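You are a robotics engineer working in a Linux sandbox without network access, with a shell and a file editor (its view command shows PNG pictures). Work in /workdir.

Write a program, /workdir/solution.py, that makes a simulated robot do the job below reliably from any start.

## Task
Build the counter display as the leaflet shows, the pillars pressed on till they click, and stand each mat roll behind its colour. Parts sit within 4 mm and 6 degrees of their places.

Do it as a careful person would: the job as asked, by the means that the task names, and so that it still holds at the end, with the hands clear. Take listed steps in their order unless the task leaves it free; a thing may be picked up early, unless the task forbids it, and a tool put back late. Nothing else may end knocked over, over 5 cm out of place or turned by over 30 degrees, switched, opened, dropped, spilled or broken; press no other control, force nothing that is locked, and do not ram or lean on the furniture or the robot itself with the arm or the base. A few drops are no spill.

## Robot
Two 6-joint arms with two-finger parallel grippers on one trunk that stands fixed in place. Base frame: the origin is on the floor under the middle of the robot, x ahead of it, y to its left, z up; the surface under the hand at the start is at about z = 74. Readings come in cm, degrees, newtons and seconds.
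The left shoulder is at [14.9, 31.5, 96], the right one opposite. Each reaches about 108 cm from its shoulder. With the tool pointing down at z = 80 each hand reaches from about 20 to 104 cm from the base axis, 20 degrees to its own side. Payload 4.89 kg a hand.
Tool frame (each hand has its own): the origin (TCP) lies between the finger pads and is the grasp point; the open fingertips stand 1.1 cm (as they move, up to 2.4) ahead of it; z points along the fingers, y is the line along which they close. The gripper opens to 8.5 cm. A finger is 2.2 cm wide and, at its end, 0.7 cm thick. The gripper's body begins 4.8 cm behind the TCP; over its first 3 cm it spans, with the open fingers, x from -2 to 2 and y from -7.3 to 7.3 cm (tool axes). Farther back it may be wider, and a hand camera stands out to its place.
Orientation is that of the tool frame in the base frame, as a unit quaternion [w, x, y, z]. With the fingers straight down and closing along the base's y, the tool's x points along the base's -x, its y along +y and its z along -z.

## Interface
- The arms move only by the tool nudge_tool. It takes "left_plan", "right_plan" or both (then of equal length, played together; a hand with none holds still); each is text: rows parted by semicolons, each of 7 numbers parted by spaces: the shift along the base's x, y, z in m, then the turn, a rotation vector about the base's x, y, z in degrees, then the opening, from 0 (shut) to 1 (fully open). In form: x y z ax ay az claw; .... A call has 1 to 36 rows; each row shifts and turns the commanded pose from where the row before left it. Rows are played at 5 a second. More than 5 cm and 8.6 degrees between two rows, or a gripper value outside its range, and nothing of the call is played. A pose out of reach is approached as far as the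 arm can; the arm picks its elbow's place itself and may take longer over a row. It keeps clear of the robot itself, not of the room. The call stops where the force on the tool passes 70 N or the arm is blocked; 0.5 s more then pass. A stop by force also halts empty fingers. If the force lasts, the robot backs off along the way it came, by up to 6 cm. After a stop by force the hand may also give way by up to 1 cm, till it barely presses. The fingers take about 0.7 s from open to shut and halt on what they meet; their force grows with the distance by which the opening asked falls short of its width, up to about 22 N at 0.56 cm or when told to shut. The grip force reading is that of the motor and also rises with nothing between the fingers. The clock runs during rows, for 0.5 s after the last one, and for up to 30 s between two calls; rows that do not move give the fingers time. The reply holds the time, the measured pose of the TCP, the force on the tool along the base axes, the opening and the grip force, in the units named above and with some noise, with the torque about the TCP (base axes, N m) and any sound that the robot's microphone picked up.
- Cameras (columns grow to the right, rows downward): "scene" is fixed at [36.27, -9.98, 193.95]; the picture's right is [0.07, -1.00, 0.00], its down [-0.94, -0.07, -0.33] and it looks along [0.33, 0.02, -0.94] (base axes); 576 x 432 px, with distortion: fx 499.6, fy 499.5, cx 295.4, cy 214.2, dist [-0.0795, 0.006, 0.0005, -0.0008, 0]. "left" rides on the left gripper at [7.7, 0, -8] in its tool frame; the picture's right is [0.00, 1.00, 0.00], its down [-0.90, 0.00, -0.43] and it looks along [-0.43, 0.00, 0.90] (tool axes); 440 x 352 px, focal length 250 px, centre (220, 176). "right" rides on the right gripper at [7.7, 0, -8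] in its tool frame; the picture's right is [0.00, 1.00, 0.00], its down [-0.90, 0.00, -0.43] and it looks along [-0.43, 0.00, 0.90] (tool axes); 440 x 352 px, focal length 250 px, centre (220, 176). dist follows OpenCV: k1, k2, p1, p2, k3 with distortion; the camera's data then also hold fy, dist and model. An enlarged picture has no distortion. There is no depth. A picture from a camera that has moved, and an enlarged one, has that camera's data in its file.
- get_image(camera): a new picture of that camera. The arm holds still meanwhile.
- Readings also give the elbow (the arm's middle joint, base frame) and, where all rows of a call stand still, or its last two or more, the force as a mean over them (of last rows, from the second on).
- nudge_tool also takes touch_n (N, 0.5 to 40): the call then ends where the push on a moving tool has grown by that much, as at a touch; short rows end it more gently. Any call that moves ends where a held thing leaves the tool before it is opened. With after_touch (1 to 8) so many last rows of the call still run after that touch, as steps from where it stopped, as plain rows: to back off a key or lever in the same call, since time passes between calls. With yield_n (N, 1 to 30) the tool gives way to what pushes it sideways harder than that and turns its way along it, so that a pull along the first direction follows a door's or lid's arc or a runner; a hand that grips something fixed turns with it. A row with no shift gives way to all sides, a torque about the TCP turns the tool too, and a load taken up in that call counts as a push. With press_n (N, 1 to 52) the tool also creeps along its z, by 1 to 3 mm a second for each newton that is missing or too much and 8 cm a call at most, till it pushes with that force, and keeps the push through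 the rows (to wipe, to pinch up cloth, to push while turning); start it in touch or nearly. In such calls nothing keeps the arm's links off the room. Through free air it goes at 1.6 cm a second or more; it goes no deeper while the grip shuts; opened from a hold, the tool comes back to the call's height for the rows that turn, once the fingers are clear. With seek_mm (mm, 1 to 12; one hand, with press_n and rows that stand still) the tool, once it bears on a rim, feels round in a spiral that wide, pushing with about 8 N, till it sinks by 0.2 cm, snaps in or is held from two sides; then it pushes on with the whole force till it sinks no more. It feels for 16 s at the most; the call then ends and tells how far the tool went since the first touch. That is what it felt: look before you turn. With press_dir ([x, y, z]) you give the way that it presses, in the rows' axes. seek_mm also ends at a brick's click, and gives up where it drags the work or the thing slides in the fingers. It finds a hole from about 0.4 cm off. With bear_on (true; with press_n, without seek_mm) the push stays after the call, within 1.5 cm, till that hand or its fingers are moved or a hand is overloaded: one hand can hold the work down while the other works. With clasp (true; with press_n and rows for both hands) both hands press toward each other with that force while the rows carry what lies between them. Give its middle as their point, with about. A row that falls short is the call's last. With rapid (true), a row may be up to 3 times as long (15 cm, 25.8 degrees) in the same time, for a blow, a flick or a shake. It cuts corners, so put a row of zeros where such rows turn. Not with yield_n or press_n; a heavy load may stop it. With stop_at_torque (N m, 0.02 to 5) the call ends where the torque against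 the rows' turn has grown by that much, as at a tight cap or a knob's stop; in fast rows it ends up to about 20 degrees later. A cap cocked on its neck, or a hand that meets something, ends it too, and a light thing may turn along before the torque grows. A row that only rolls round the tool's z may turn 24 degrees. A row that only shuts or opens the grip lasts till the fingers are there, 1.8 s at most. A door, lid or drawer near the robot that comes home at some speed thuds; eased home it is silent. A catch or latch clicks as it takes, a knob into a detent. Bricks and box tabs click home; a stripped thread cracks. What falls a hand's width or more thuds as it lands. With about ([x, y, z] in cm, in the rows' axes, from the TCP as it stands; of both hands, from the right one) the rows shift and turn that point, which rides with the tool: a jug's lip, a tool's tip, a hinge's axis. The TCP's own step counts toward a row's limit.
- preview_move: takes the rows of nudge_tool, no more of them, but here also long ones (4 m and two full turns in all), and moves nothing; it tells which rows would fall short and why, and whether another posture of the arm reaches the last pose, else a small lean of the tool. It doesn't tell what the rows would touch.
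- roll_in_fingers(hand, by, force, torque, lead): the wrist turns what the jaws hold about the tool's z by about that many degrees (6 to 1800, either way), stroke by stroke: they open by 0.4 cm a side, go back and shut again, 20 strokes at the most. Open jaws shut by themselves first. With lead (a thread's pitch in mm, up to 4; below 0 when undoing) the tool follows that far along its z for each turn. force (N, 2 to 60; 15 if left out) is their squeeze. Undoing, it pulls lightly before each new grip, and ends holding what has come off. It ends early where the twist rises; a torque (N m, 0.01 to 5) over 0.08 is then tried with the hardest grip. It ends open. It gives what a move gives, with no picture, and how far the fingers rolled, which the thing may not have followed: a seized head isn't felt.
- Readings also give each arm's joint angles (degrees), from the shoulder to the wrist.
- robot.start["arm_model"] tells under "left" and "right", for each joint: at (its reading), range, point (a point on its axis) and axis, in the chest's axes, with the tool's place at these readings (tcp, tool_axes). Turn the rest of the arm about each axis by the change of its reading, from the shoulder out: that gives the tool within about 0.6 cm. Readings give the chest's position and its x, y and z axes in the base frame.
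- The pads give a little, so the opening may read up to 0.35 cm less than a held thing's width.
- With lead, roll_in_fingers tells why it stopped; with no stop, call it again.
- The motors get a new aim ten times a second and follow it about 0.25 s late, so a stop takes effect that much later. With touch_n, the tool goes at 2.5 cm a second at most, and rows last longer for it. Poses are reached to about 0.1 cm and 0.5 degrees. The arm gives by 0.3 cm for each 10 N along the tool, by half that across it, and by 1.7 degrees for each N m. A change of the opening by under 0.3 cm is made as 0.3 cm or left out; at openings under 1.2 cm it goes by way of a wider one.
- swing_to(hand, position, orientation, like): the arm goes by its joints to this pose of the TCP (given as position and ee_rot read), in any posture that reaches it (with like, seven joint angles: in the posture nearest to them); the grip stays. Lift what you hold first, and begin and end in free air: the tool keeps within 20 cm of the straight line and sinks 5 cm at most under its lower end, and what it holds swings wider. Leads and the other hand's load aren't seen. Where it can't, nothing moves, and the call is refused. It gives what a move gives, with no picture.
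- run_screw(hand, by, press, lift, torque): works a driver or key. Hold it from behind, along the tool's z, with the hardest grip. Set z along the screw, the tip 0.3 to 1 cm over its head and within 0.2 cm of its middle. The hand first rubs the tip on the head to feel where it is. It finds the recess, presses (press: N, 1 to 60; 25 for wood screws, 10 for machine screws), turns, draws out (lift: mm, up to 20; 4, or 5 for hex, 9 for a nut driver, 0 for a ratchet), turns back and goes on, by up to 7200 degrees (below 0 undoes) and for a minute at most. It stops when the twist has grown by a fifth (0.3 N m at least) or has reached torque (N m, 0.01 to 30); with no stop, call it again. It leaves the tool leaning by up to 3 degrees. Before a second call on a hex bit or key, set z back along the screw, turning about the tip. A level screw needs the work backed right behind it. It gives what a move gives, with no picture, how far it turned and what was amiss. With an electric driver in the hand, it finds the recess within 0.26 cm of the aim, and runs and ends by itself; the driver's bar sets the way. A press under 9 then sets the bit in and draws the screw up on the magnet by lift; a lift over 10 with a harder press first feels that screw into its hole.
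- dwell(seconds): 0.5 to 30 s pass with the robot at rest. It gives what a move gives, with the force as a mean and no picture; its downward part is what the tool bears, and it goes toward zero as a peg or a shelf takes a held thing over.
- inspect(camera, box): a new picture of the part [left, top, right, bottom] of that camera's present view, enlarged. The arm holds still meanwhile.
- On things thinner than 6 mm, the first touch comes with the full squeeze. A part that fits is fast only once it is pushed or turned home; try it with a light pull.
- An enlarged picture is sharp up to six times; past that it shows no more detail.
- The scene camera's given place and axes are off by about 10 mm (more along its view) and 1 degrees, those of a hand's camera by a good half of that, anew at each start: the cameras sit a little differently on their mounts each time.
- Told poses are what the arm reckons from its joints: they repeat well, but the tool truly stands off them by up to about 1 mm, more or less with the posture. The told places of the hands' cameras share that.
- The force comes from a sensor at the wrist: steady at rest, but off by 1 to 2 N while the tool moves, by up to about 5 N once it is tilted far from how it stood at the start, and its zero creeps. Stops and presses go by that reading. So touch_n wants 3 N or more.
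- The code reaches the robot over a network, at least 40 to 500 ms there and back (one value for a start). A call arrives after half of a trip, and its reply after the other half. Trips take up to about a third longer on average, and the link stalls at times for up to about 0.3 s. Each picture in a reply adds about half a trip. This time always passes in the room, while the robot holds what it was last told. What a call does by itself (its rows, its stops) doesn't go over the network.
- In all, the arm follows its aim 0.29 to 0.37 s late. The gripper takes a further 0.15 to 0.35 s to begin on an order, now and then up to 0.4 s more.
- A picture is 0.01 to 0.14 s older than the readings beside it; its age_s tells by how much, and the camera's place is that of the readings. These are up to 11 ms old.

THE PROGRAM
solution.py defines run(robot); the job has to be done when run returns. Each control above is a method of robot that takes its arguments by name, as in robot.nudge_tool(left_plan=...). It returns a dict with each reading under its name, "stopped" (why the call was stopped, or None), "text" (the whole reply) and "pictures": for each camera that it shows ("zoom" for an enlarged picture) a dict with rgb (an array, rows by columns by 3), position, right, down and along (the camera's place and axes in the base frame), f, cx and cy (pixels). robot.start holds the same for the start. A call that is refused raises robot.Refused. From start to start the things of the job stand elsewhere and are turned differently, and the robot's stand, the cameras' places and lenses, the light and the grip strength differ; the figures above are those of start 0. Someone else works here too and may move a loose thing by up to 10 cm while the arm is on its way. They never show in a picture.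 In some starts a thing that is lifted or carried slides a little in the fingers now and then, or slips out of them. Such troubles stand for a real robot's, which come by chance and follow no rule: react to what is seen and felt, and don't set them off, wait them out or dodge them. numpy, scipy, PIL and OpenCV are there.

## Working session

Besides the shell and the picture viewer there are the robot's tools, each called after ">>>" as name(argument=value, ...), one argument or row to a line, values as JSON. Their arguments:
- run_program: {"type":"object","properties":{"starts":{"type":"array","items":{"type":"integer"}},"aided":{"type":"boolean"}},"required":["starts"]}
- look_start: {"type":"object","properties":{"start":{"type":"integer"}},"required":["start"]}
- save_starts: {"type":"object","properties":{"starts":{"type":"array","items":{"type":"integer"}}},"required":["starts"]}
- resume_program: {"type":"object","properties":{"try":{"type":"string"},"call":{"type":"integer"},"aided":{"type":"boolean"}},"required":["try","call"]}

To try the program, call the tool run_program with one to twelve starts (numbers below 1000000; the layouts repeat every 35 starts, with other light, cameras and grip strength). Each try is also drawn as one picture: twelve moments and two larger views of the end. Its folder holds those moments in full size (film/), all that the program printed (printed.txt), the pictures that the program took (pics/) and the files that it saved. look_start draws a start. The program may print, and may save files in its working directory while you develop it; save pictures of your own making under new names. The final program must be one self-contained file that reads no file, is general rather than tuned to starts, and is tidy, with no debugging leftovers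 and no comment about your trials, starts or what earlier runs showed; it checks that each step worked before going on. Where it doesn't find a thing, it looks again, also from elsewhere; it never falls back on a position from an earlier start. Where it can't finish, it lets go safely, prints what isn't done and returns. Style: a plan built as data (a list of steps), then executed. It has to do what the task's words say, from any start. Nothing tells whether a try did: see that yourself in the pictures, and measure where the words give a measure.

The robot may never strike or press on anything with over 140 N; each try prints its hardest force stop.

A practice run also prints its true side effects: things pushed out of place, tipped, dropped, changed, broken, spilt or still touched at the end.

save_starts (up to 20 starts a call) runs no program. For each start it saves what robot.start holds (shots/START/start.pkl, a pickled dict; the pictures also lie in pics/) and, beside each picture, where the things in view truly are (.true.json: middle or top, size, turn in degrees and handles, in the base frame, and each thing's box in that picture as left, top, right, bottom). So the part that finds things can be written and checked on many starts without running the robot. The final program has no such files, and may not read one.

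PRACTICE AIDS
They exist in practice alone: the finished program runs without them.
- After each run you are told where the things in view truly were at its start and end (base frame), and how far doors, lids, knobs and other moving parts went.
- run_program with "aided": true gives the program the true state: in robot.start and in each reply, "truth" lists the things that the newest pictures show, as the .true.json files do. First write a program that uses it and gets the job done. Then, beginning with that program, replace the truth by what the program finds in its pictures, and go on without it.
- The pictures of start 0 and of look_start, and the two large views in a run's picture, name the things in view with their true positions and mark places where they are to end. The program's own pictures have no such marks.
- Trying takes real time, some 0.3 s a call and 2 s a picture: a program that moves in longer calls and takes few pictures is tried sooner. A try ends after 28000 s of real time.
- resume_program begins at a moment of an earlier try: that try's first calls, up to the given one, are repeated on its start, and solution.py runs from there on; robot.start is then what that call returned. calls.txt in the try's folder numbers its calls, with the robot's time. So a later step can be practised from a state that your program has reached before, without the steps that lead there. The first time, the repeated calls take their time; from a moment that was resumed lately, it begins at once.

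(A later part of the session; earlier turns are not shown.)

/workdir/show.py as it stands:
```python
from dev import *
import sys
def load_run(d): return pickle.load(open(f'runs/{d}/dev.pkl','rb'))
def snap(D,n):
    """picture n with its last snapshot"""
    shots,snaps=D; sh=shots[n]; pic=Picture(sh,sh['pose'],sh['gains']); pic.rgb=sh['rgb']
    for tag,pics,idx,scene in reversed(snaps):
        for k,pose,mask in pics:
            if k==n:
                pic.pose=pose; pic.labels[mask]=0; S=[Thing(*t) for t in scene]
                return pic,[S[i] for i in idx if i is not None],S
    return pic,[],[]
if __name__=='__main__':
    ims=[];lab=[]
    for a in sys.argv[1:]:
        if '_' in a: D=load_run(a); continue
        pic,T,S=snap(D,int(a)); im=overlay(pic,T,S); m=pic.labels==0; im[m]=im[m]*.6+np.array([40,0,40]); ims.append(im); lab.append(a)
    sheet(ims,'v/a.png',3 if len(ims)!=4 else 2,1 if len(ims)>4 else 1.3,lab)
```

```bash
cd /workdir && head -c 28000 src/p6_job.py
```

```text
# ---------------------------------------------------------------- picking up and setting down

HEADROOM = 2.5


def side_of(thing):
    return "left" if thing.middle()[1] > 0 else "right"


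def with_holder(work, part):
    holders = [holder for holder in work.loose("card holder") if distance(holder.pose, part.pose) < 3]
    return [part] + (holders if part.kind == "card" else [])


def examine(work, pillar):
    """A closer look at a lying pillar, to tell at which end its peg is."""
    arm = work.take_turn(side_of(pillar))
    work.view(arm, [pillar], (26, 32, 40), lambda sights, _: 5 * np.linalg.norm(sights + UP, axis=1))
    pictures = [arm.picture(np.vstack([pillar.corners() - 2, pillar.corners() + 2]))]
    guesses, others = variants(pillar), work.all_but(pillar)
    for guess in guesses:
        fit(pictures, [guess], [sliding([guess])], others, ROUGH + FINE)
    pillar.pose = max(guesses, key=lambda guess: support(pictures, [guess], others, 0.12)).pose
    if not follow(pictures, [pillar], [pillar], work.things):
        raise Trouble("the pillar is not where it was")


def watch(work, arm, things):
    """Brings the other hand's camera to where it sees what this hand handles, and these things."""
    face, weight = things[0].pose[:3, 1], 1 if things[0].kind == "deck" else 9
    work.view(work.other(arm), things, (34, 44, 56),
              lambda sights, _: 6 * np.abs(sights[:, 2] + 0.5) - weight * np.abs(sights @ face))
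    work.other(arm).is_watching = True


def watcher_picture(work, arm, around):
    picture = work.other(arm).picture(around)
    picture.blot(np.delete(arm.balls(), arm.load_rows(), 0), 0.6)
    return picture


def look_closely(work, arm, group):
    """A last look, with the hand just before them, at where these things are."""
    marks = work.marks() if group is work.display else group[:1]
    around = np.vstack([marks[0].corners() - 1, marks[0].corners() + 1])
    if marks[0].kind == "card":
        watch(work, arm, marks)
    picture = watcher_picture(work, arm, around) if marks[0].kind == "card" else arm.picture(around)
    if not follow([picture], marks, group, work.things):
        raise Trouble(f"the {marks[0].kind} is not where it was")


def between_pads(tool, pose, hold):
    """The jaws centre a part and turn it to lie flat between them; along them it stays as it is."""
    slack = inv(tool) @ pose @ hold
    pitch = turn_between(np.eye(4), slack)[1]
    return tool @ offset([slack[0, 3], 0, slack[2, 3], 0, pitch, 0]) @ inv(hold)


def approach(work, source, side, number):
    """Brings an open hand to just before its grip on a part; returns the arm."""
    arm = work.take_turn(side)
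    work.tried.append((side, number))
    work.travel(arm, source.best(side, number)[1] @ shift(z=-APPROACH), source.handling.opening)
    return arm


def pick_up(work, arm, source, number):
    part, handling = source.part, source.handling
    hold, group = handling.grips[number][1], with_holder(work, part)
    on_part = inv(part.pose) @ source.best(arm.side, number)[1]
    look_closely(work, arm, group)
    goal = part.pose @ on_part
    arm.go(goal @ shift(z=-APPROACH))
    if arm.feel(goal, 5) and distance(arm.tool, goal) > 0.3:
        arm.go(arm.tool @ shift(z=-APPROACH))
        raise Trouble(f"something is in the way to the {part.kind}")
    arm.go(goal)
    arm.set_opening(0)
    if not arm.holds(part):
        let_go(arm, part)
        raise Trouble(f"the fingers missed the {part.kind}")
    twin = min(handling.twins, key=lambda t: np.abs(inv(t @ hold) @ on_part - np.eye(4)).sum())
    part.pose = part.pose @ twin
    motion = between_pads(arm.tool, part.pose, hold) @ inv(part.pose)
    for thing in group:
        thing.pose = motion @ thing.pose
    part.squeeze = arm.gap / handling.width if part.kind in COLUMNS else 1.0
    arm.hold(part)
    arm.grip, arm.origin = number, part.pose
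    gripped, axis = arm.tool, part.pose[:3, 2] * np.sign(part.pose[2, 2])
    try:
        arm.go(shift(*(axis if axis[2] > 0.95 else UP) * (source.rise + 0.5)) @ gripped, 1.2)
    except Trouble:
        if arm.holds(part):
            arm.feel(gripped, 4)
            let_go(arm, part)
        raise


def let_go(arm, part):
    """Eases the grip, so that the part settles between the pads, then opens and backs off."""
    arm.hold(None)
    part.squeeze = 1.0
    arm.play([arm.tool] * 3, HANDLING[part.kind].width + 0.4)
    arm.set_opening(HANDLING[part.kind].opening)
    arm.go(arm.tool @ shift(z=-APPROACH), 1.5)


def set_down(work, arm, pose):
    """Lowers the load at a free place till it bears on something, and lets go of it."""
    part = arm.load
    rise = rise_to_free(Thing(part.kind, pose), work.all_but(part))
    work.park(work.other(arm))
    work.travel(arm, shift(z=rise + HEADROOM) @ pose @ inv(arm.in_hand))
    find_in_hand(work, arm, [arm.picture(part.corners())])
    if not arm.feel(shift(z=rise) @ pose @ inv(arm.in_hand), 8):
        arm.feel(shift(z=-1.5) @ pose @ inv(arm.in_hand), 4)
    let_go(arm, part)


def free_places(work, part, near):
    """The stances of a part on the bare table, the nearest to this point first."""
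    others = work.all_but(part)
    rests = [turn(z=yaw) for yaw in (range(0, 360, 30) if part.kind == "deck" else [0])]
    if part.is_rod() and part.is_lying():
        rests += [turn(z=yaw) @ RESTS[part.kind][1][0] for yaw in range(0, 360, 45)]
    for x, y in sorted(GRID[::8, ::8].reshape(-1, 2), key=lambda place: np.linalg.norm(place - near)):
        for rest in rests:
            resting = Thing(part.kind, shift(x, y, TABLE_TOP) @ rest)
            if work.is_over_table(resting) and room_around(resting, others) > 2.5:
                yield Stance(resting, others, HEADROOM)


def put_down(work, arm):
    """Frees a hand of its load: the card goes back into its holder, other parts onto the table."""
    if arm.load.kind == "card":
        return set_down(work, arm, arm.origin)
    for stop in free_places(work, arm.load, arm.origin[:2, 3]):
        pose = stop.gripped(arm.side, arm.grip)
        tools = [shift(z=height) @ pose @ inv(arm.in_hand) for height in (0, stop.lift)]
        if stop.best(arm.side, arm.grip)[0] < 2 and reachable(arm.side, tools).all():
            return set_down(work, arm, pose)
    raise Trouble(f"no room for the {arm.load.kind}")


def move_over(work, source, target):
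    """Takes a part to a place on the table from which one grip brings it to its target."""
    if choose_grip(source, source)[0] < np.inf:
        for stop in free_places(work, source.part, target.part.middle()[:2] - (12, 0)):
            cost, side, number = choose_grip(source, stop, work.tried)
            if cost < np.inf and choose_grip(stop, target)[0] < EASY:
                arm = approach(work, source, side, number)
                pick_up(work, arm, source, number)
                return set_down(work, arm, stop.gripped(side, number))
    raise Trouble(f"no grip serves for the {source.part.kind}")


# ---------------------------------------------------------------- dragging things within reach

# Where the fingertips go down. The base clings to the table, so there they hook into a recess.
PRESS_SPOTS = {"base": [(x, y, 2.0) for x, y in RECESSES],
               "deck": [(x, -1.3, 0.6) for x in either_way(2.9, 9.7)],
               "card holder": [(0, y, 1.6) for y in either_way(2.6)]}
RUN_UP = 1.8


def can_be_dragged(thing):
    return thing.is_lying() if thing.is_rod() else thing.kind in PRESS_SPOTS


def on_fingertips(tool):
    """This tool pose, moved so that the lowest edge of the shut fingertips is where its TCP was."""
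    return tool @ shift(*np.sign(tool[2, :2].round(3)) * (1.1, 0.7), -fingertip(0))


def pressing_poses(thing, way):
    """Tool poses with the shut fingertips on top of a thing or behind a rod, and the shift off it."""
    if thing.is_rod():
        (radius, _, reach), back = thing.solids()[0].half, -way / np.linalg.norm(way)
        spots = [thing.middle() + (reach + behind) * back - radius / 2 * UP for behind in (0.7, 2.0)]
        yaw, off, rolls = yaw_of(thing.pose @ turn(y=-90)), shift(*RUN_UP * back), (0, 90)
    else:
        spots = apply(thing.pose, PRESS_SPOTS[thing.kind])
        yaw, off, rolls = yaw_of(thing.pose), shift(z=0.6), (0,)
    leans = [on_fingertips(pointing(yaw + heading, tilt, roll))
             for tilt in either_way(0, 20, 35, 45, 55) for heading in range(0, 360, 45) for roll in rolls]
    return np.array([shift(*spot) @ lean for spot in spots for lean in leans]), off


def track(way):
    return [shift(*step) for step in np.linspace(0 * way, way, int(np.linalg.norm(way) / 1.5) + 2)]


def choose_press(work, pressed, group, way):
    """The cheapest way for a hand to drag these things so far: cost, side, tool pose just off them."""
    tools, off = pressing_poses(pressed, way)
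    hand, others = hand_balls(0), work.all_but(*group) + [THE_TABLE]
    near = [off @ tools @ shift(z=-back) for back in (0, APPROACH / 2, APPROACH)]
    swept = near + [step @ poses for step in track(way) for poses in (tools, near[-1])]
    choices = []
    for side in MIRROR:
        own = clearance(side, near, hand, group).reshape(-1, len(tools)).min(0)
        gaps = clearance(side, swept, hand, others).reshape(-1, len(tools)).min(0)
        costs = strain(side, swept).reshape(-1, len(tools)).max(0) + 3 * tools[:, 2, 2]
        costs += 0.1 * np.linalg.norm(tools[:, :2, 3] - pressed.pose[:2, 3], axis=1)
        costs += work.dice.uniform(0, work.setbacks / 2, len(costs))  # after a trouble: some other way
        costs[(own < 0.3) | (gaps < 0.15)] = np.inf
        choices.append((costs.min(), side, near[0][costs.argmin()]))
    return min(choices, key=lambda choice: choice[0])


def push_along(arm, start, way):
    """Pushes a lying rod at its end, as the fingers would slip on its top; tells whether it went."""
    back = -RUN_UP * way / np.linalg.norm(way)
    jammed = arm.feel(start, 5) or arm.feel(shift(*way - back) @ start, 12)
    arm.go(shift(*back) @ arm.tool)
    return not jammed


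def press_along(arm, start, way):
    """Presses on a thing and moves along the table; tells whether the fingers got there."""
    arm.go(start)
    touched = arm.feel(shift(z=-1.8) @ start, 4)
    goal = shift(*way) @ arm.tool
    if touched:
        arm.play(straight(arm.tool, goal, 0.6), press_n=12, press_dir=[0, 0, -1])
    arrived = distance(arm.tool, goal) < 1
    arm.go(shift(z=1.8) @ arm.tool)
    return arrived


def drag(work, group, way):
    """Moves these things along the table with the shut fingers on one of them; False if no hand can."""
    pressed = list(filter(can_be_dragged, group))[-1]
    cost, side, tool = choose_press(work, pressed, group, way)
    if cost == np.inf:
        return False
    arm, on_thing = work.take_turn(side), inv(pressed.pose) @ tool
    work.travel(arm, tool @ shift(z=-APPROACH), 0)
    if group[0].kind != "card holder":
        look_closely(work, arm, group)
        work.park(work.other(arm))
    work.homes.setdefault(pressed.kind, pressed.pose[:3, 3])
    arrived = (push_along if pressed.is_rod() else press_along)(arm, pressed.pose @ on_thing, way)
    arm.go(arm.tool @ shift(z=-APPROACH / 2))
    if not arrived:
        raise Trouble(f"the fingers did not take the {pressed.kind} along")
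    for thing in group:
        thing.pose = shift(*way) @ thing.pose
    return True


def is_free(work, group, way):
    """Whether these things can go so far along the table without meeting others."""
    for thing in group:
        places = [replace(thing, pose=step @ thing.pose) for step in track(way)]
        rooms = [room_around(place, work.all_but(*group)) for place in places]
        if min(rooms) < min(rooms[0] - 0.5, 0.7) or not work.is_over_table(places[-1]):
            return False
    return True


def drag_till(work, group, serves):
    """Drags things the shortest way to where they serve, as judged from their motion; False if none."""
    if group[0].is_rod():
        directions = [sign * group[0].pose[:3, 2] * (1, 1, 0) for sign in (1, -1)]
    else:
        directions = [apply(turn(z=aside), (-1, 0, 0)) for aside in sorted(range(-75, 76, 25), key=abs)]
    for length, direction in product(range(3, 25, 2), directions):
        way = length * direction
        if is_free(work, group, way) and serves(shift(*way)) and serves(shift(*way - direction)):
            if drag(work, group, way):
                work.survey()
                return True
    return False


def pull_base(work, target):
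    """Drags the base nearer unless a hand gets at this target, and the card's hand at the slot."""
    seated = Thing("card", work.display[0].pose @ CARD_PLACE)
    slot = Stance(seated, work.display + work.loose("leaflet"), 2 * HEADROOM)
    sides = [side_of(card) for card in work.loose("card")]

    def serves(motion):
        now, later = (stance.moved(work.display, motion) for stance in (target, slot))
        return choose_grip(now, now)[0] < BLIND and all(later.is_served_by(side) for side in sides)

    return work.carrier().kind == "base" and not serves(np.eye(4)) and drag_till(work, work.display, serves)


def pull_part(work, source, target):
    """Drags a part that no grip serves for to where one does. The card needs one for its whole way."""
    group = with_holder(work, source.part)

    def cost(motion):
        moved = source.moved(group, motion)
        return choose_grip(moved, target if source.part.kind == "card" else moved)[0]

    if cost(np.eye(4)) < np.inf or not can_be_dragged(group[-1]):
        return False
    return any(drag_till(work, group, lambda motion: cost(motion) < limit) for limit in (EASY, np.inf))


# ---------------------------------------------------------------- putting in

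# How far a part may be off in the fingers: slid down, turned as well, anyhow, or once measured.
SLID = np.array([0.1, 0.08, 0.5, 0.4, 0.3, 0.4])
TURNED = np.array([0.1, 0.08, 0.5, 0.4, 4.0, 0.4])
ASKEW = np.array([1.0, 0.1, 1.0, 1.0, 10.0, 1.0])
STEADY = np.array([0.08, 0.04, 0.1, 0.2, 0.2, 0.2])
ACROSS = np.array([0, 1, 0, 1, 0, 1])  # which of these go across the pads
# Where else a part may have got to in the fingers, how far off that may be, and how doubtful it is.
SLIPS = [(shift(z=z), SLID, 0.04 * abs(z)) for z in (1, -1, -2, -3)] + [(shift(z=-0.5), ASKEW, 0.15)]
SLIPS += [(turn(y=pitch), TURNED, 0.04) for pitch in either_way(5, 11)]
WIDE_SLIPS = [(shift(x), ASKEW, 0.12) for x in either_way(2, 4, 6)]
CLICK_FORCE = 20
SLOT_PLAY = 3  # by so many degrees the card may lean in its slot
WATCHED = ("deck", "card")  # the hand that holds these cannot see where they go
AIMS = 0.3 * np.vstack([np.zeros((2, 3)), circle(6)[[1, 4, 2, 5, 0, 3]], 2 * circle(4)])


def level_frame(tool):
    """The frame at the fingers with z upward and y along the line on which they close."""
    return placed(turn(z=np.degrees(np.arctan2(-tool[0, 1], tool[1, 1]))), tool[:3, 3])


def play_in_hand(arm, part, play):
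    return Freedom([part], play * HANDLING[part.kind].give ** ACROSS, [level_frame(arm.tool)])


def find_in_hand(work, arm, pictures):
    """Measures how the load sits in the fingers, in which it may have slid or turned; False if unseen."""
    part, others, frame = arm.load, work.all_but(arm.load), level_frame(arm.tool)
    start = between_pads(arm.tool, part.pose, HANDLING[part.kind].grips[arm.grip][1])

    def fitted(slip, play, doubt):
        guess = replace(part, pose=frame @ slip @ inv(frame) @ start)
        fit(pictures, [guess], [play_in_hand(arm, guess, play)], others, ROUGH + FINE)
        if part.kind in COLUMNS:  # its bands tell best how far a roll has slid
            doubt += 1.5 * (0.9 - likeness(pictures[0], guess))
        return best_support(pictures, guess, others, 0.12) - doubt, guess

    def better(best, rivals, apart):
        """A rival counts only where it differs from the simpler guess by more than the noise."""
        unlike = [rival for rival in rivals if np.abs(rival[1].corners() - best[1].corners()).max() > apart]
        return max([best] + unlike, key=lambda pair: pair[0])

    score, guess = better(fitted(np.eye(4), SLID, 0), [fitted(np.eye(4), TURNED, 0)], 0.3)
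    if score < 0.75:
        slips = SLIPS + WIDE_SLIPS * (part.kind in WATCHED)
        score, guess = better((score, guess), [fitted(*slip) for slip in slips], 0.5)
    if score > 0.3:
        part.pose = guess.pose
        arm.hold(part)
    return score > 0.3


def pictures_of(work, arm, part, seat, enlarged=True):
    """Pictures of a part and its seat: that of the working hand, then that of the watching one."""
    carrier = work.carrier()
    around = (carrier.pose @ seat)[:3, 3] + (4 if part.kind == "pillar" else 7) * circle(8)
    pictures = [arm.picture(np.vstack([part.corners(), around]) if enlarged else None)]
    if work.other(arm).is_watching:
        both = np.vstack([part.corners(), carrier.corners()])
        pictures.append(watcher_picture(work, arm, both if enlarged else None))
    return pictures


def relate(work, pictures, part, freedom):
    """Fits a part and the display in the same pictures; tells whether the display is there."""
    marks, before = work.marks(), [member.pose for member in work.display]
    cameras = [Freedom([picture], [0.12] * 3 + [0.2] * 3) for picture in pictures]
    follow(pictures, marks, work.display, work.things, 0.7)
    fit(pictures, marks + [part], [sliding(work.display, 0.3), freedom] + cameras, work.things, FINE)
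    if support(pictures, marks, work.things) > needed(marks[0]):
        return True
    for member, pose in zip(work.display, before):
        member.pose = pose
    return False


def sight_in(work, arm, seat):
    """Measures how the load sits in the hand and where the display stands; False if it is gone."""
    part = arm.load
    pictures = pictures_of(work, arm, part, seat)
    if not find_in_hand(work, arm, pictures) and work.setbacks < 2:  # later on, touch has to tell
        raise Trouble(f"the {part.kind} has shifted too far in the fingers")
    if not relate(work, pictures, part, play_in_hand(arm, part, STEADY)):
        part.pose = arm.tool @ arm.in_hand
        return False
    arm.hold(part)
    return True


def hover(work, arm, place):
    """Carries the load to above its place on the base; returns the seat on the carrier."""
    part = arm.load
    target = Stance(Thing(part.kind, work.display[0].pose @ place), work.all_but(part), HEADROOM)
    if target.best(arm.side, arm.grip)[0] == np.inf:
        raise Trouble(f"this grip does not serve for the {part.kind}")
    seated = target.gripped(arm.side, arm.grip)
    work.park(work.other(arm))
    work.travel(arm, shift(z=target.lift) @ seated @ inv(arm.in_hand))
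    if part.kind in WATCHED:
        watch(work, arm, [part] + work.marks())
    return inv(work.carrier().pose) @ seated, target.rise


def line_up(work, arm, seat, rise):
    """Brings the load straight over its seat, so high above it; False if the display is gone."""
    for _ in range(4):
        if not sight_in(work, arm, seat):
            return False
        wanted = shift(z=rise) @ work.carrier().pose @ seat
        error = replace(arm.load, pose=wanted).corners() - arm.load.corners()
        if np.abs(error[:, :2]).max() > 1.0:
            arm.go(shift(z=HEADROOM) @ wanted @ inv(arm.in_hand), 1.0)
            continue
        arm.go(wanted @ inv(arm.in_hand), 1.0)
        if np.abs(error[:, :2]).max() < 0.15 and np.abs(error[:, 2]).max() < HEADROOM + 0.5:
            break
    return True


def sits(work, part, seat):
    found, wanted = part.corners(), replace(part, pose=work.carrier().pose @ seat).corners()
    return (np.abs(np.sort(found[:, 2]) - np.sort(wanted[:, 2])).max() < 0.55
            and np.linalg.norm((found - wanted).mean(0)[:2]) < 0.75)


def put_in(work, arm, place):
    """Carries the load to its place and lowers it in; returns its seat on the carrier."""
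    part = arm.load
    seat, rise = hover(work, arm, place)
    for aim in AIMS:
        if not line_up(work, arm, seat, rise):
            pictures = pictures_of(work, arm, part, seat, False)
            work.rise(arm, 12)
            if not work.locate_display(pictures + pictures_of(work, arm, part, seat, False), work.things):
                raise Trouble("the display is not where it was")
            seat, rise = hover(work, arm, place)
            continue
        aside = shift(*level_frame(arm.tool)[:3, :3] @ aim)
        goal = aside @ work.carrier().pose @ seat @ inv(arm.in_hand)
        if any(aim):
            arm.go(shift(z=rise) @ goal)
        arm.feel(shift(z=-0.9) @ goal, 9 if part.kind == "pillar" else 6)
        if part.kind == "pillar" and 0.45 < arm.tool[2, 3] - goal[2, 3] < 1.8:
            arm.seek(CLICK_FORCE)
        short = arm.tool[2, 3] - goal[2, 3]
        if part.kind == "pillar" and "snap" in arm.heard:
            return seat
        if part.kind in COLUMNS and short < 4:
            return seat  # it is through the deck, which would come along if it were drawn out askew
        if short < 0.45 and part.kind not in WATCHED:
            return seat
        # A wide part that is caught at one end turns in the fingers, so the height alone is no proof.
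        if short < 0.45 and sight_in(work, arm, seat) and sits(work, part, seat):
            return seat
        arm.go(shift(z=max(rise, short + 1.2)) @ goal, 1.0)
        if not work.other(arm).is_watching:  # from the side it shows best how the part leans
            watch(work, arm, [part] + work.marks())
    raise Trouble(f"the {part.kind} does not go in")


def press_home(arm, force):
    """Pushes straight down; tells whether the catch has clicked."""
    if "snap" not in arm.heard:
        arm.feel(shift(z=-2.0) @ arm.tool, force, 0.25)
    return "snap" in arm.heard


def press_with_fingertips(arm, pillar):
    """Pushes on a pillar's peg with the shut fingers, harder than its catch can withstand."""
    corner = np.sign(arm.tool[2, 0]) * -1.0 * min(abs(arm.tool[2, 0]) * 8, 1)
    on_peg = placed(arm.tool, apply(pillar.pose, 7.1 * UP)) @ shift(-corner, 0, -fingertip(0))
    start = arm.tool
    arm.go(shift(z=2) @ start)
    arm.set_opening(0)
    arm.go(shift(z=1.5) @ on_peg)
    arm.feel(shift(z=-0.5) @ on_peg, 4)
    press_home(arm, 28)
    arm.go(shift(z=2) @ start)
    arm.set_opening(HANDLING["pillar"].opening)


def check_seat(work, arm, part, seat):
    """Looks at the part just let go of, which has to sit in its seat; returns how it leans."""
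    pictures, others = pictures_of(work, arm, part, seat), work.all_but(part)
    play = [0.3, 0.3, 0.5, 2, 2, 2 * (part.kind == "deck")]
    if part.kind == "card":
        play = [0.2, 0.02, 0.1, 2, 0.3, 0.1]
        guesses = [Thing("card", part.pose @ turn(x=lean)) for lean in either_way(0, SLOT_PLAY)]
        part.pose = max(guesses, key=lambda guess: support(pictures, [guess], others, 0.25)).pose
    if not relate(work, pictures, part, Freedom([part], play)):
        raise Trouble("the display is not where it was")
    if best_support(pictures, part, work.things) < 0.35:
        raise Trouble(f"the {part.kind} is not in its seat")
    if not sits(work, part, seat):
        raise Trouble(f"the {part.kind} does not sit right")
    lean, part.pose = part.pose[:3, 2] - UP, work.carrier().pose @ seat
    return lean


def set_upright(work, arm, card, seat, lean):
    """A card that leans in the play of its slot is gripped again and let go of further over."""
    tool = arm.tool @ shift(z=APPROACH)
    for _ in range(3):
        if np.degrees(np.linalg.norm(lean)) < SLOT_PLAY * 2 / 3:
            break
        tool = shift(*-0.15 * lean / np.linalg.norm(lean)) @ tool
        arm.go(tool, 1.0)
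        arm.set_opening(0)
        let_go(arm, card)
        lean = check_seat(work, arm, card, seat)


# ---------------------------------------------------------------- the job

ATTEMPTS, ROUNDS = 5, 3


@dataclass
class Fitting:
    """The step that fits one part: its place on the base and, once done, the part that sits there."""
    kind: str
    place: np.ndarray
    name: str
    part: Thing = None

    def is_open(self, work):
        return self.part not in work.display

    def do(self, work):
        fit_part(work, self)

    def finish(self, work, part):
        self.part = part
        work.display.append(part)


@dataclass
class PuttingBack:
    """The step that takes a thing back to where it stood, in case it had to be dragged nearer."""
    kind: str
    name: str

    def way_home(self, work):
        return work.homes[self.kind] - work.loose(self.kind)[0].pose[:3, 3]

    def is_open(self, work):
        return self.kind in work.homes and np.linalg.norm(self.way_home(work)) > 2

    def do(self, work):
        if not any(drag(work, work.loose(self.kind), share * self.way_home(work)) for share in (1, 0.8, 0.6)):
            raise Trouble(f"no hand gets at the {self.kind}")


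def make_plan(base):
    """The leaflet's steps. Of like parts the farthest go first, so the hand need not pass them."""
    def farthest_first(places, side):
        shoulder = apply(inv(base.pose) @ MIRROR[side], SHOULDER)[:2]
        return sorted(places, key=lambda place: -np.linalg.norm(place - shoulder))

    colour_at = {x: kind for kind, x in COLUMNS.items()}
    plan = [Fitting("pillar", shift(x, y, 2.0), f"pillar {number + 1} on its stud")
            for number, (x, y) in enumerate(farthest_first(STUDS, "right"))]
    plan += [Fitting("deck", shift(z=8.0), "the deck on the pillars")]
    plan += [Fitting(colour_at[x], shift(x, y, 1.2), f"the {'front' if y < 0 else 'back'} {colour_at[x]}")
             for x, y in farthest_first(RECESSES, "left")]
    return plan + [Fitting("card", CARD_PLACE, "the header card in its slot"),
                   PuttingBack("card holder", "the card's holder back in its place")]


def choose_part(work, step):
    """The loose part that suits a step best, as it stands and as it is to stand."""
    seated = Thing(step.kind, work.display[0].pose @ step.place)
    parts = work.loose(step.kind)
    in_the_way = ([part for part in parts if seated.gap(part.middle()) < 2]
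                  or [part for part in parts if part.corners()[:, 2].min() > TABLE_TOP + 1.5])
    if not parts:
        raise Trouble(f"no {step.kind} is to be seen")
    return min(((Stance(part, work.all_but(part), skews=SKEWS if step.kind == "card" else (0,)),
                 Stance(seated, work.all_but(part), HEADROOM)) for part in in_the_way or parts),
               key=lambda stances: choose_grip(*stances, work.tried)[0])


def fetch(work, step):
    """Takes a part for this step with a grip that serves at its place; returns arm and part."""
    for arm in work.loaded():
        return arm, arm.load
    source, target = choose_part(work, step)
    # A pillar or roll that already stands in its seat is not lifted: it might take more along.
    stays = source.part.is_rod() and sits(work, source.part, work.seat(step.place))
    if pull_base(work, target):
        source, target = choose_part(work, step)
    if pull_part(work, source, target):
        source, target = choose_part(work, step)
    if step.kind == "pillar" and source.part.is_lying():
        examine(work, source.part)
        source, target = choose_part(work, step)
    if choose_grip(source, target)[0] >= BLIND and step.kind != "card" and not stays:
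        move_over(work, source, target)
        source, target = choose_part(work, step)
    cost, side, number = choose_grip(source, target, work.tried)
    if cost == np.inf:
        raise Trouble(f"no grip serves for the {step.kind}")
    arm = approach(work, source, side, number)
    if not stays:
        pick_up(work, arm, source, number)
    return arm, source.part


def fit_part(work, step):
    arm, part = fetch(work, step)
    seat, arm.heard = work.seat(step.place), ""
    if arm.load:
        seat = put_in(work, arm, step.place)
        clicked = step.kind == "pill
```

```bash
cd /workdir && tail -c +28001 src/p6_job.py
```

```text
ar" and press_home(arm, CLICK_FORCE)
        part.pose = work.carrier().pose @ seat
        if clicked:
            step.finish(work, part)
            return let_go(arm, part)
        let_go(arm, part)
    lean = check_seat(work, arm, part, seat)
    if step.kind == "pillar":
        press_with_fingertips(arm, part)
        check_seat(work, arm, part, seat)
    if step.kind == "card":
        set_upright(work, arm, part, seat, lean)
    step.finish(work, part)


def free_hands(work, keep=None):
    """Forgets a load that is gone and puts down one that is held, unless it is of this kind."""
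    for arm in work.loaded():
        if not arm.holds(arm.load):
            work.things.remove(arm.load)
            arm.hold(None)
        elif arm.load.kind != keep:
            put_down(work, arm)


def get_ready(work):
    """Takes stock of the table; after a trouble it looks anew, from more places."""
    for work.setbacks in range(ROUNDS):
        try:
            return work.survey(work.calibrate())
        except Trouble as trouble:
            print(f"looking round: {trouble}")
    raise Trouble("gave up on looking round")


def carry_out(work, step):
    """Does a step; after a trouble it surveys the table and tries anew."""
    work.tried = []
    for work.setbacks in range(ATTEMPTS):
        try:
            if work.setbacks:
                free_hands(work, keep="card" if work.setbacks != 3 else None)
                work.survey()
            if step.is_open(work):
                step.do(work)
            return
        except Trouble as trouble:
            print(f"{step.name}: {trouble}")
    raise Trouble(f"gave up on {step.name}")


def withdraw(work):
    """Leaves the hands empty and clear of everything."""
    try:
        free_hands(work)
    except Trouble as trouble:
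        print(trouble)
        for arm in work.loaded():
            arm.feel(placed(arm.tool, at_height(arm.tool[:2, 3], 0)), 4)
            let_go(arm, arm.load)
    work.park_both()


def open_steps(work, plan):
    return [step for step in plan if step.is_open(work)]


def run(robot):
    work, plan = Workplace(robot), []
    try:
        get_ready(work)
        plan = make_plan(work.display[0])
        for _ in range(ROUNDS):
            for step in plan:
                carry_out(work, step)
            work.survey()
            if not open_steps(work, plan):
                break
    except Trouble as trouble:
        print(trouble)
    try:
        withdraw(work)
    except Trouble as trouble:
        print(f"clearing the hands: {trouble}")
    undone = [step.name for step in open_steps(work, plan)] if plan else ["everything"]
    print("Not done: " + ", ".join(undone) if undone else "The display is built.")
```

```bash
cd /workdir && cat runs/056_start169/printed.txt | tail -20; echo; grep -n "deck" runs/056_start169/log.txt | head -80; cat wrap.py | head -120
```

```text
the deck on the pillars: the deck is not where it was
the deck on the pillars: the deck is not where it was
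the deck on the pillars: the deck is not where it was
the deck on the pillars: the deck is not where it was
the deck on the pillars: the deck is not where it was
gave up on the deck on the pillars
Not done: the deck on the pillars, the front purple roll, the back purple roll, the front pink roll, the back pink roll, the front red roll, the back red roll, the header card in its slot

1:  75.4 #32   LOCATE True base* 0.93 deck 0.99 leaf 0.95 [.40 -.09 -.05] card 0.90 red  0.64 pink 0.71 purp 0.54 red  0.66 pink 0.73 purp 0.63 roll 0.93 pill 0.90 pill 0.87 pill 0.81 pill 0.83
40: 255.1 #103 STEP the deck on the pillars
41: 260.4 #104    PICK deck right grip 21 tilt -0 at [94.93 -24.85 74] cost 0.0
42: 260.4 #105     settle deck True pic 26 moved [-.05 .39 0] sup 0.89 err [-.02 .23 0] yaw 0.2 tilt 0.0/0
48: 297.9 #119   PICK deck left grip 20 tilt 0 at [84.03 -9.98 74.22] cost 0.2
49: 297.9 #120    settle deck False pic 28 moved [0 0 0] sup 0.66 err [-.08 .12 .22] yaw 0.2 tilt 0.3/0
50: 297.9 #120    !! pick_up Trouble the deck is not where it was
52: 339.5 #134  LOCATE True base* 0.94 pill* 0.86 pill* 0.88 pill* 0.86 pill* 0.89 deck 0.99 leaf 0.95 card 0.85 red  0.73 pink 0.76 purp 0.63 red  0.69 pink 0.74 purp 0.70 roll 0.90
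53: 339.5 #134 STEP the deck on the pillars
54: 352.0 #135   PICK deck left grip 22 tilt 15 at [84.02 -10.03 74.22] cost 0.1
55: 352.0 #136    settle deck False pic 35 moved [0 0 0] sup 0.65 err [-.09 .07 .22] yaw 0.2 tilt 0.3/0
56: 352.0 #136    !! pick_up Trouble the deck is not where it was
58: 393.0 #150  LOCATE True base* 0.94 pill* 0.90 pill* 0.87 pill* 0.86 pill* 0.86 deck 0.99 leaf 0.95 card 0.86 red  0.69 pink 0.75 purp 0.63 red  0.69 pink 0.75 purp 0.69 roll 0.90
59: 393.0 #150 STEP the deck on the pillars
60: 405.9 #151   PICK deck left grip 20 tilt 0 at [84.01 -10.06 74.22] cost 0.3
61: 405.9 #152    settle deck False pic 42 moved [0 0 0] sup 0.69 err [-.09 .04 .22] yaw 0.2 tilt 0.3/0
62: 405.9 #152    !! pick_up Trouble the deck is not where it was
64: 447.5 #166  LOCATE True base* 0.95 pill* 0.87 pill* 0.90 pill* 0.87 pill* 0.88 deck 0.99 leaf 0.95 card 0.87 red  0.69 pink 0.76 purp 0.61 red  0.69 pink 0.76 purp 0.69 roll 0.89
65: 447.5 #166 STEP the deck on the pillars
66: 460.2 #167   PICK deck left grip 6 tilt 0 at [84.01 -10.07 74.22] cost 0.1
67: 460.2 #168    settle deck False pic 49 moved [0 0 0] sup 0.56 err [-.10 .03 .22] yaw 0.1 tilt 0.3/0
68: 460.2 #168    !! pick_up Trouble the deck is not where it was
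70: 501.7 #182  LOCATE True base* 0.94 pill* 0.89 pill* 0.88 pill* 0.86 pill* 0.86 deck 0.98 leaf 0.95 card 0.86 red  0.67 pink 0.77 purp 0.60 red  0.68 pink 0.76 purp 0.70 roll 0.90
71: 501.7 #182 STEP the deck on the pillars
72: 514.5 #183   PICK deck left grip 24 tilt 30 at [84.02 -10.06 74.22] cost 0.1
73: 514.5 #184    settle deck False pic 56 moved [0 0 0] sup 0.59 err [-.08 .04 .22] yaw 0.2 tilt 0.3/0
74: 514.5 #184    !! pick_up Trouble the deck is not where it was
76: 521.2 #185 FINAL card 28.31/0 deck 23.13/0 pill 0.05/0 pill 0.05/0 pill 0.13/0 pill 0.13/0 roll 12.71/0 roll 14.06/0 roll 18.23/0 roll 19.62/0 roll 23.81/0 roll 25.22/0


# ================================================================ development wrapper
import pickle, time, traceback
_LOG = open('log.txt', 'w'); _PICS = []; _STATE = {'clock': 0, 'truth': {}, 'depth': 0, 'calls': 0}
np.set_printoptions(formatter={'float_kind': lambda v: f'{v:.2f}'.replace('0.', '.', int(abs(v) < .995)).replace('-.00', '0').replace('.00', '0' if abs(v) < .5 else '')}, linewidth=200)
def log(*a):
    print(f"{_STATE['clock']:6.1f} #{_STATE['calls']:<3}" + ' ' * _STATE['depth'], *a, file=_LOG, flush=True)
class _Spy:
    def __init__(s, r): s.r = r; s.start = r.start; s.Refused = r.Refused
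    def __getattr__(s, n):
        def call(**k):
            r = getattr(s.r, n)(**k); _STATE['calls'] += 1
            _STATE['clock'] = r.get('clock', _STATE['clock'])
            if r.get('truth') is not None and r.get('pictures'): _STATE['truth'] = r['truth']
            if n == 'nudge_tool':
                side = 'left' if 'left_plan' in k else 'right'
                if r['stopped'] or r.get('heard') or 'touch_n' in k or 'seek_mm' in k:
                    log('.', side[0], k.get('touch_n') or ('SEEK' if 'seek_mm' in k else None), str(r['stopped'])[:0 if 'as was asked' in str(r['stopped']) else 200], 'heard' if r.get('heard') else '', r.get('heard') or '', 'p', r[side + '_position'], 'F', r[side + '_wrist_force'], 'gap', r[side + '_finger_gap'])
            return r
        return call
_pinit = Picture.__init__
def _pi(s, shot, pose, gains):
    _pinit(s, shot, pose, gains); s.shot = shot; s.number = len(_PICS); s.truth = _STATE['truth']; _PICS.append(s)
Picture.__init__ = _pi
_NAMES = {'base': 'display base', 'deck': 'hole deck', 'card': 'header card', 'pillar': 'pillar', 'roll holder': 'roll holder', 'leaflet': 'leaflet'}
def _terr(t, pics):
    c = apply(t.pose, [0, 0, {'pillar': 3.55, 'leaflet': 13.25, 'base': 1.5, 'deck': 1.3, 'roll holder': 1.6}.get(t.kind, 7.5)])
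    q = min((x for p in pics for x in (p.truth or []) if x['name'] == _NAMES.get(t.kind, 'mat roll')), key=lambda x: np.linalg.norm(c - x['centre']), default=None)
    return '' if q is None else f"err {c - q['centre']}" + (f" yaw {(yaw_of(t.pose) - q['yaw'] + 90) % 180 - 90:.1f}" if t.kind in ('base', 'deck', 'card') else '') + f" tilt {np.degrees(np.arccos(min(1, abs(t.pose[2, 2])))):.1f}/{q['tilt']}"
_SNAPS = []
def _snap(tag, pics, things, scene):
    _SNAPS.append((tag, [(p.number, p.pose.copy(), p.labels == 0) for p in pics[:6]], [scene.index(t) if t in scene else None for t in things], [(t.kind, t.pose.copy(), t.squeeze) for t in scene]))
def _wrap(owner, name, after=None):
    f = getattr(owner, name) if isinstance(owner, type) else owner[name]
    def g(*a, **k):
        pre = after(a, None, None) if after else None
        _STATE['depth'] += 1
        try: r = f(*a, **k)
        except Trouble as e:
            if not getattr(e, 'told', 0): log('!!', name, type(e).__name__, e); e.told = 1
            raise
        finally: _STATE['depth'] -= 1
        if after: after(a, r, pre or True)
        return r
    setattr(owner, name, g) if isinstance(owner, type) else owner.__setitem__(name, g)
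def _a_settle(a, r, pre):
    t = a[1][0]
    if pre is None: return [t.pose]
    if len(a) < 5 and (len(a[0]) <= 4 or not r):
        log('settle', t.kind, r, 'pic', a[0][0].number, 'moved', (t.pose - pre[0])[:3, 3], f'sup {support(a[0], a[1], a[3]):.2f}', _terr(t, a[0]))
        _snap('settle', a[0], a[1], list(a[3]))
def _a_sight(a, r, pre):
    w, arm = a[0], a[1]
    if pre is None: return [arm.in_hand, w.carrier().pose, len(_PICS)]
    P = _PICS[pre[2]:]; d = arm.in_hand @ inv(pre[0])
    log('sight', r, 'pic', pre[2], 'inhand', d[:3, 3], turn_between(np.eye(4), d), f'sup {support(P, [arm.load], w.things):.2f}', 'carrier', (w.carrier().pose - pre[1])[:2, 3], f'{yaw_of(w.carrier().pose @ inv(pre[1])):.2f} sup {support(P, w.marks(), w.things):.2f}', _terr(arm.load, P), '|', _terr(w.carrier(), P).split(' tilt')[0])
    _snap('sight', P, [arm.load] + w.marks(), list(w.things))
def _a_check(a, r, pre):
    pass
_cs = check_seat
def check_seat(work, arm, part, seat):
    n = len(_PICS)
    lean = None
    try: lean = _cs(work, arm, part, seat); return lean
    finally:
        P = _PICS[n:]; d = inv(work.carrier().pose @ seat) @ part.pose
        log('CHECK pic', n, *(('off', d[:3, 3], turn_between(np.eye(4), d)) if lean is None else ('lean', np.degrees(lean[:2]))), f'sup {support(P, [part], work.things):.2f} carrier {support(P, work.marks(), work.things):.2f}', _terr(part, P))
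        _snap('check', P, [part] + work.marks(), list(work.things))
def _a_pick(a, r, pre):
    if pre is None:
        G = a[2].handling.grips[a[3]][1]
        log('PICK', a[2].part.kind, a[1].side, 'grip', a[3], f'tilt {np.degrees(np.arctan2(G[0, 2], -G[2, 2])):.0f}', 'at', a[2].part.pose[:3, 3], f'cost {a[2].best(a[1].side, a[3])[0]:.1f}')
def _a_locate(a, r, pre):
    if pre is not None:
        log('LOCATE', r, ' '.join(f'{t.kind[:4]}{"*" * (t in a[0].display)} {support(a[1], [t], a[0].things):.2f}' + (' ' + _terr(t, a[1])[4:].split(']')[0] + ']' if max([0] + [abs(float(v)) for v in _terr(t, a[1])[5:].split(']')[0].split()]) > .3 else '') for t in a[0].things if t.kind not in ('card holder', 'unseen')))
        _snap('locate', a[1], [t for t in a[0].things if t.kind not in ('card holder', 'unseen')], list(a[0].things))
def _a_step(a, r, pre):
    if pre is None: log('STEP', a[1].name)
_wrap(globals(), 'follow', _a_settle); _wrap(Workplace, 'locate', _a_locate)
_wrap(globals(), 'sight_in', _a_sight); _wrap(globals(), 'pick_up', _a_pick); _wrap(globals(), 'approach'); _wrap(globals(), 'fit_part', _a_step)
for _n in ('travel', 'calibrate', 'survey', 'view'): _wrap(Workplace, _n)
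for _n in _EXTRA: _wrap(globals(), _n, lambda a, r, pre, _n=_n: log(_n, '->', r if isinstance(r, bool) else '') if pre and _n not in ('hover', 'put_in', 'check_seat', 'fetch') else None)
def _final():
    tr = {}
    for p in _PICS[-6:]:
        for x in p.truth or []: tr[x['name'], tuple(np.round(x['centre'], 0))] = x
    base = next((x for x in tr.values() if x['name'] == 'display base'), None)
    if base is None: return
    B = inv(shift(*base['centre'][:2], 74) @ turn(z=base['yaw'])); out = []; ok = 0
    want = {'pillar': [(x, y, 5.55) for x, y in STUDS], 'hole deck': [(0, 0, 9.3)], 'header card': [(0, s * SLOT, 16.1) for s in (1, -1)], 'mat roll': [(x, s * y, 8.7) for x, y in RECESSES for s in (1, -1)]}
    for x in tr.values():
        if x['name'] in want:
            e = min((apply(B, x['centre']) - w for w in want[x['name']]), key=np.linalg.norm)
            out.append(f"{x['name'].split()[-1][:4]} {np.linalg.norm(e):.2f}/{x['tilt']}")
    log('FINAL', ' '.join(sorted(out)))
_run = run
def run(robot):
    t0 = time.time()
    try: _run(_Spy(robot))
    except Exception: log(traceback.format_exc()); print(traceback.format_exc()[-400:])
    try: _final()
    except Exception: log(traceback.format_exc())
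    log('END', f'real {time.time() - t0:.0f}s cpu {time.process_time():.0f}s pics {len(_PICS)}')
    pickle.dump(([dict(p.shot, pose=p.pose, gains=p.gains, truth=p.truth) for p in _PICS], _SNAPS), open('dev.pkl', 'wb'))
```

```bash
cd /workdir && python3 sm.py 056; cat mkres.py; cat ed.py; cat mkdev.sh
```

```text
start162 P1:L15 P2:L15 P3:L15 P4:R45 do:R0 fr:R20 fp:R20 fp:L20 br:L20 bp:L20 bp:L20 hc:L20(slid0.7/1) 657.1s  | pill0.10/0x4 deck0.00/0x1 roll0.13/0x6 card0.01/0x1 
start163 P1:L30 P2:R30 P3:L15 P4:R-60 do:R30 fp:R20 bp:L30 fp:R20 bp:R20 fr:R20 br:L20 hc:L20 627.9s  | pill0.18/0x4 deck0.10/0x1 roll0.16/0x6 card0.11/0x1 
start164 P1:L15 P2:R15 P3:R45 P4:R65 do:R-0 bp:L20 bp:L20 br:L20 fp:L20 fp:L20 fr:L20 hc:L-55 609.3s  | pill0.13/0x4 deck0.14/0x1 roll0.24/0x6 card0.13/0x1 
start165 P1:L30(seek) P2:L15 P3:L15 P4:R65 do:R-15 br:L20 bp:L20 fr:L20 bp:L20 fp:L20 fp:L20 hc:L55 589.4s  | pill0.17/0x4 deck0.10/0x1 roll0.20/0x6 card0.06/0x1 
start166 P1:R45 P2:R45 P3:R45 P4:L45 do:R-0 br:R20 fr:L20 bp:L20 fp:L20 bp:L20 fp:L20 hc:L20 629.4s  | pill0.15/0x4 deck0.10/0x1 roll0.13/0x6 card0.10/0x1 
start167 P1:L15 P2:R15 P3:L15 P4:L15 do:R-0 br:R20 fr:L20 bp:R20 fp:L20 bp:L20 fp:L20 hc:L20 597.4s  | pill0.08/0x4 deck0.00/0x1 roll0.15/0x6 card0.14/0x1 
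start168 P1:L15 P2:R45 P3:R55x0(! the pillar is not where it was) P3:R45 P4:R45 do:R15x4 fp:L20 bp:L20 fp:L20 bp:L20 fr:L20 br:L20 hc:L0 694.6s  | pill0.14/0x4 deck0.10/0x1 roll0.16/0x6 card0.10/0x1 
start169 P1:L15 P2:L30 P3:R45 P4:R45 do:R-0L0x0(moved ! the deck is not where it was) do:L15x0(! the deck is not where it was) do:L0x0(! the deck is not where it was) do:L0x0(! the deck is not where it was) do:L30x0(! the deck is not where it was) 521.2s  | pill0.13/0x4 deck23.13/0x1 roll25.22/0x6 card28.31/0x1 
start170 P1:L15 P2:R15 P3:R15 P4:R45 do:R0L45(moved) bp:L20 bp:L20 bp:x0 br:L20 fp:L20 fp:L20 fr:L20 hc:L55 652.7s  | pill0.15/0x4 deck0.14/0x1 roll0.22/0x6 card0.14/0x1 
start171 P1:L15(seek) P2:L15 P3:R45 P4:L45 do:R0 fr:L20 fp:L20 br:L20 fp:L20 bp:L20 bp:L20 hc:L0 674.0s  | pill0.18/0x4 deck0.00/0x1 roll0.18/0x6 card0.03/0x1 
start172 P1:L15 P2:R15 P3:R15(seek) P4:R15 do:R-15 bp:L20 bp:L20 br:L20 fp:L20 fp:L20 fr:L20 hc:L55 606.5s  | pill0.14/0x4 deck0.10/0x1 roll0.20/0x6 card0.13/0x1 
start173 P1:R30 P2:R15 P3:R55 P4:R65 do:R-0x0(DRAG) do:R-15 br:R20 fr:R20 bp:R20 fp:L20 bp:R20 fp:L20 hc:L40 736.8s  | pill0.15/0x4 deck0.14/0x1 roll0.22/0x6 card0.10/0x1 
"""mkres.py RUN PIC: a dev solution that goes on from the scene known at the survey that begins with picture PIC"""
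from show import *
import subprocess
D=load_run(sys.argv[1]); n=int(sys.argv[2]); shots=D[0]
scene=[s for tag,p,i,s in D[1] if p and p[0][0]==n][-1]
loc=[p for tag,p,i,s in D[1] if tag=='locate'][-1]
pics=[Picture(s,s['pose'],s['gains']) for s in shots[:14]]
table=cv2.convexHull(np.float32(GRID[table_share(pics,[],6)>0.75]))
k=loc[0][0]; poses={'right':(camera_pose(shots[k]),loc[0][1]),'left':(camera_pose(shots[k+3]),loc[3][1])}
subprocess.run('./mkdev.sh')
open('solution.py','a').write(f'''
_SCENE={[(k,p.round(4).tolist()) for k,p,_ in scene]!r}
_POSES={ {s:[q.tolist() for q in v] for s,v in poses.items()}!r}
_TABLE={table.tolist()!r}
def _run(robot):
    start = dict(robot.nudge_tool(left_plan='0 0 0 0 0 0 %.3f' % min(robot.start['left_finger_gap'] / 8.5, 1)))
    start['pictures'] = {{s: robot.get_image(camera=s)['pictures'][s] for s in MIRROR}}
    robot.start = start
    work = Workplace(robot); work.table = np.float32(_TABLE)
    for s, arm in work.arms.items():
        told_, true_ = map(np.array, _POSES[s]); arm.mount = inv(arm.camera_shift @ told_) @ true_; arm.hand_margin = 0.35
    work.things = [Thing(k, np.array(p)) for k, p in _SCENE]; base = work.things[0]; work.display = [base]
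    plan = make_plan(base)
    for step in plan[:-1]:
        for t in work.loose(step.kind):
            if np.linalg.norm(t.middle() - Thing(step.kind, base.pose @ step.place).middle()) < 1: step.finish(work, t); break
    try:
        work.survey()
        for step in plan: carry_out(work, step)
        work.survey()
    except Trouble as t: print(t)
    withdraw(work); print([s.name for s in open_steps(work, plan)])
''')
def sub(f,a,b):
    s=open(f).read(); assert s.count(a)==1,(f,a,s.count(a)); open(f,'w').write(s.replace(a,b))
def between(f,a,b,new):
    s=open(f).read(); assert s.count(a)==1,(f,a); i=s.index(a); j=s.index(b,i) if b else len(s); open(f,'w').write(s[:i]+new+s[j:])
G,T,V,M,C,J=[f'/workdir/src/{n}.py' for n in('p1_geometry','p2_things','p3_vision','p4_motion','p5_cell','p6_job')]
#!/bin/bash
cd /workdir; (cat src/p*.py; echo; echo "_EXTRA=[n for n in ('press_home','examine','drag','drag_till','set_upright','press_with_fingertips','move_over','put_down','set_down','final_check','free_hands','hover','put_in','check_seat','fetch') if n in globals()]"; cat wrap.py) > solution.py; python3 -m py_compile solution.py
```

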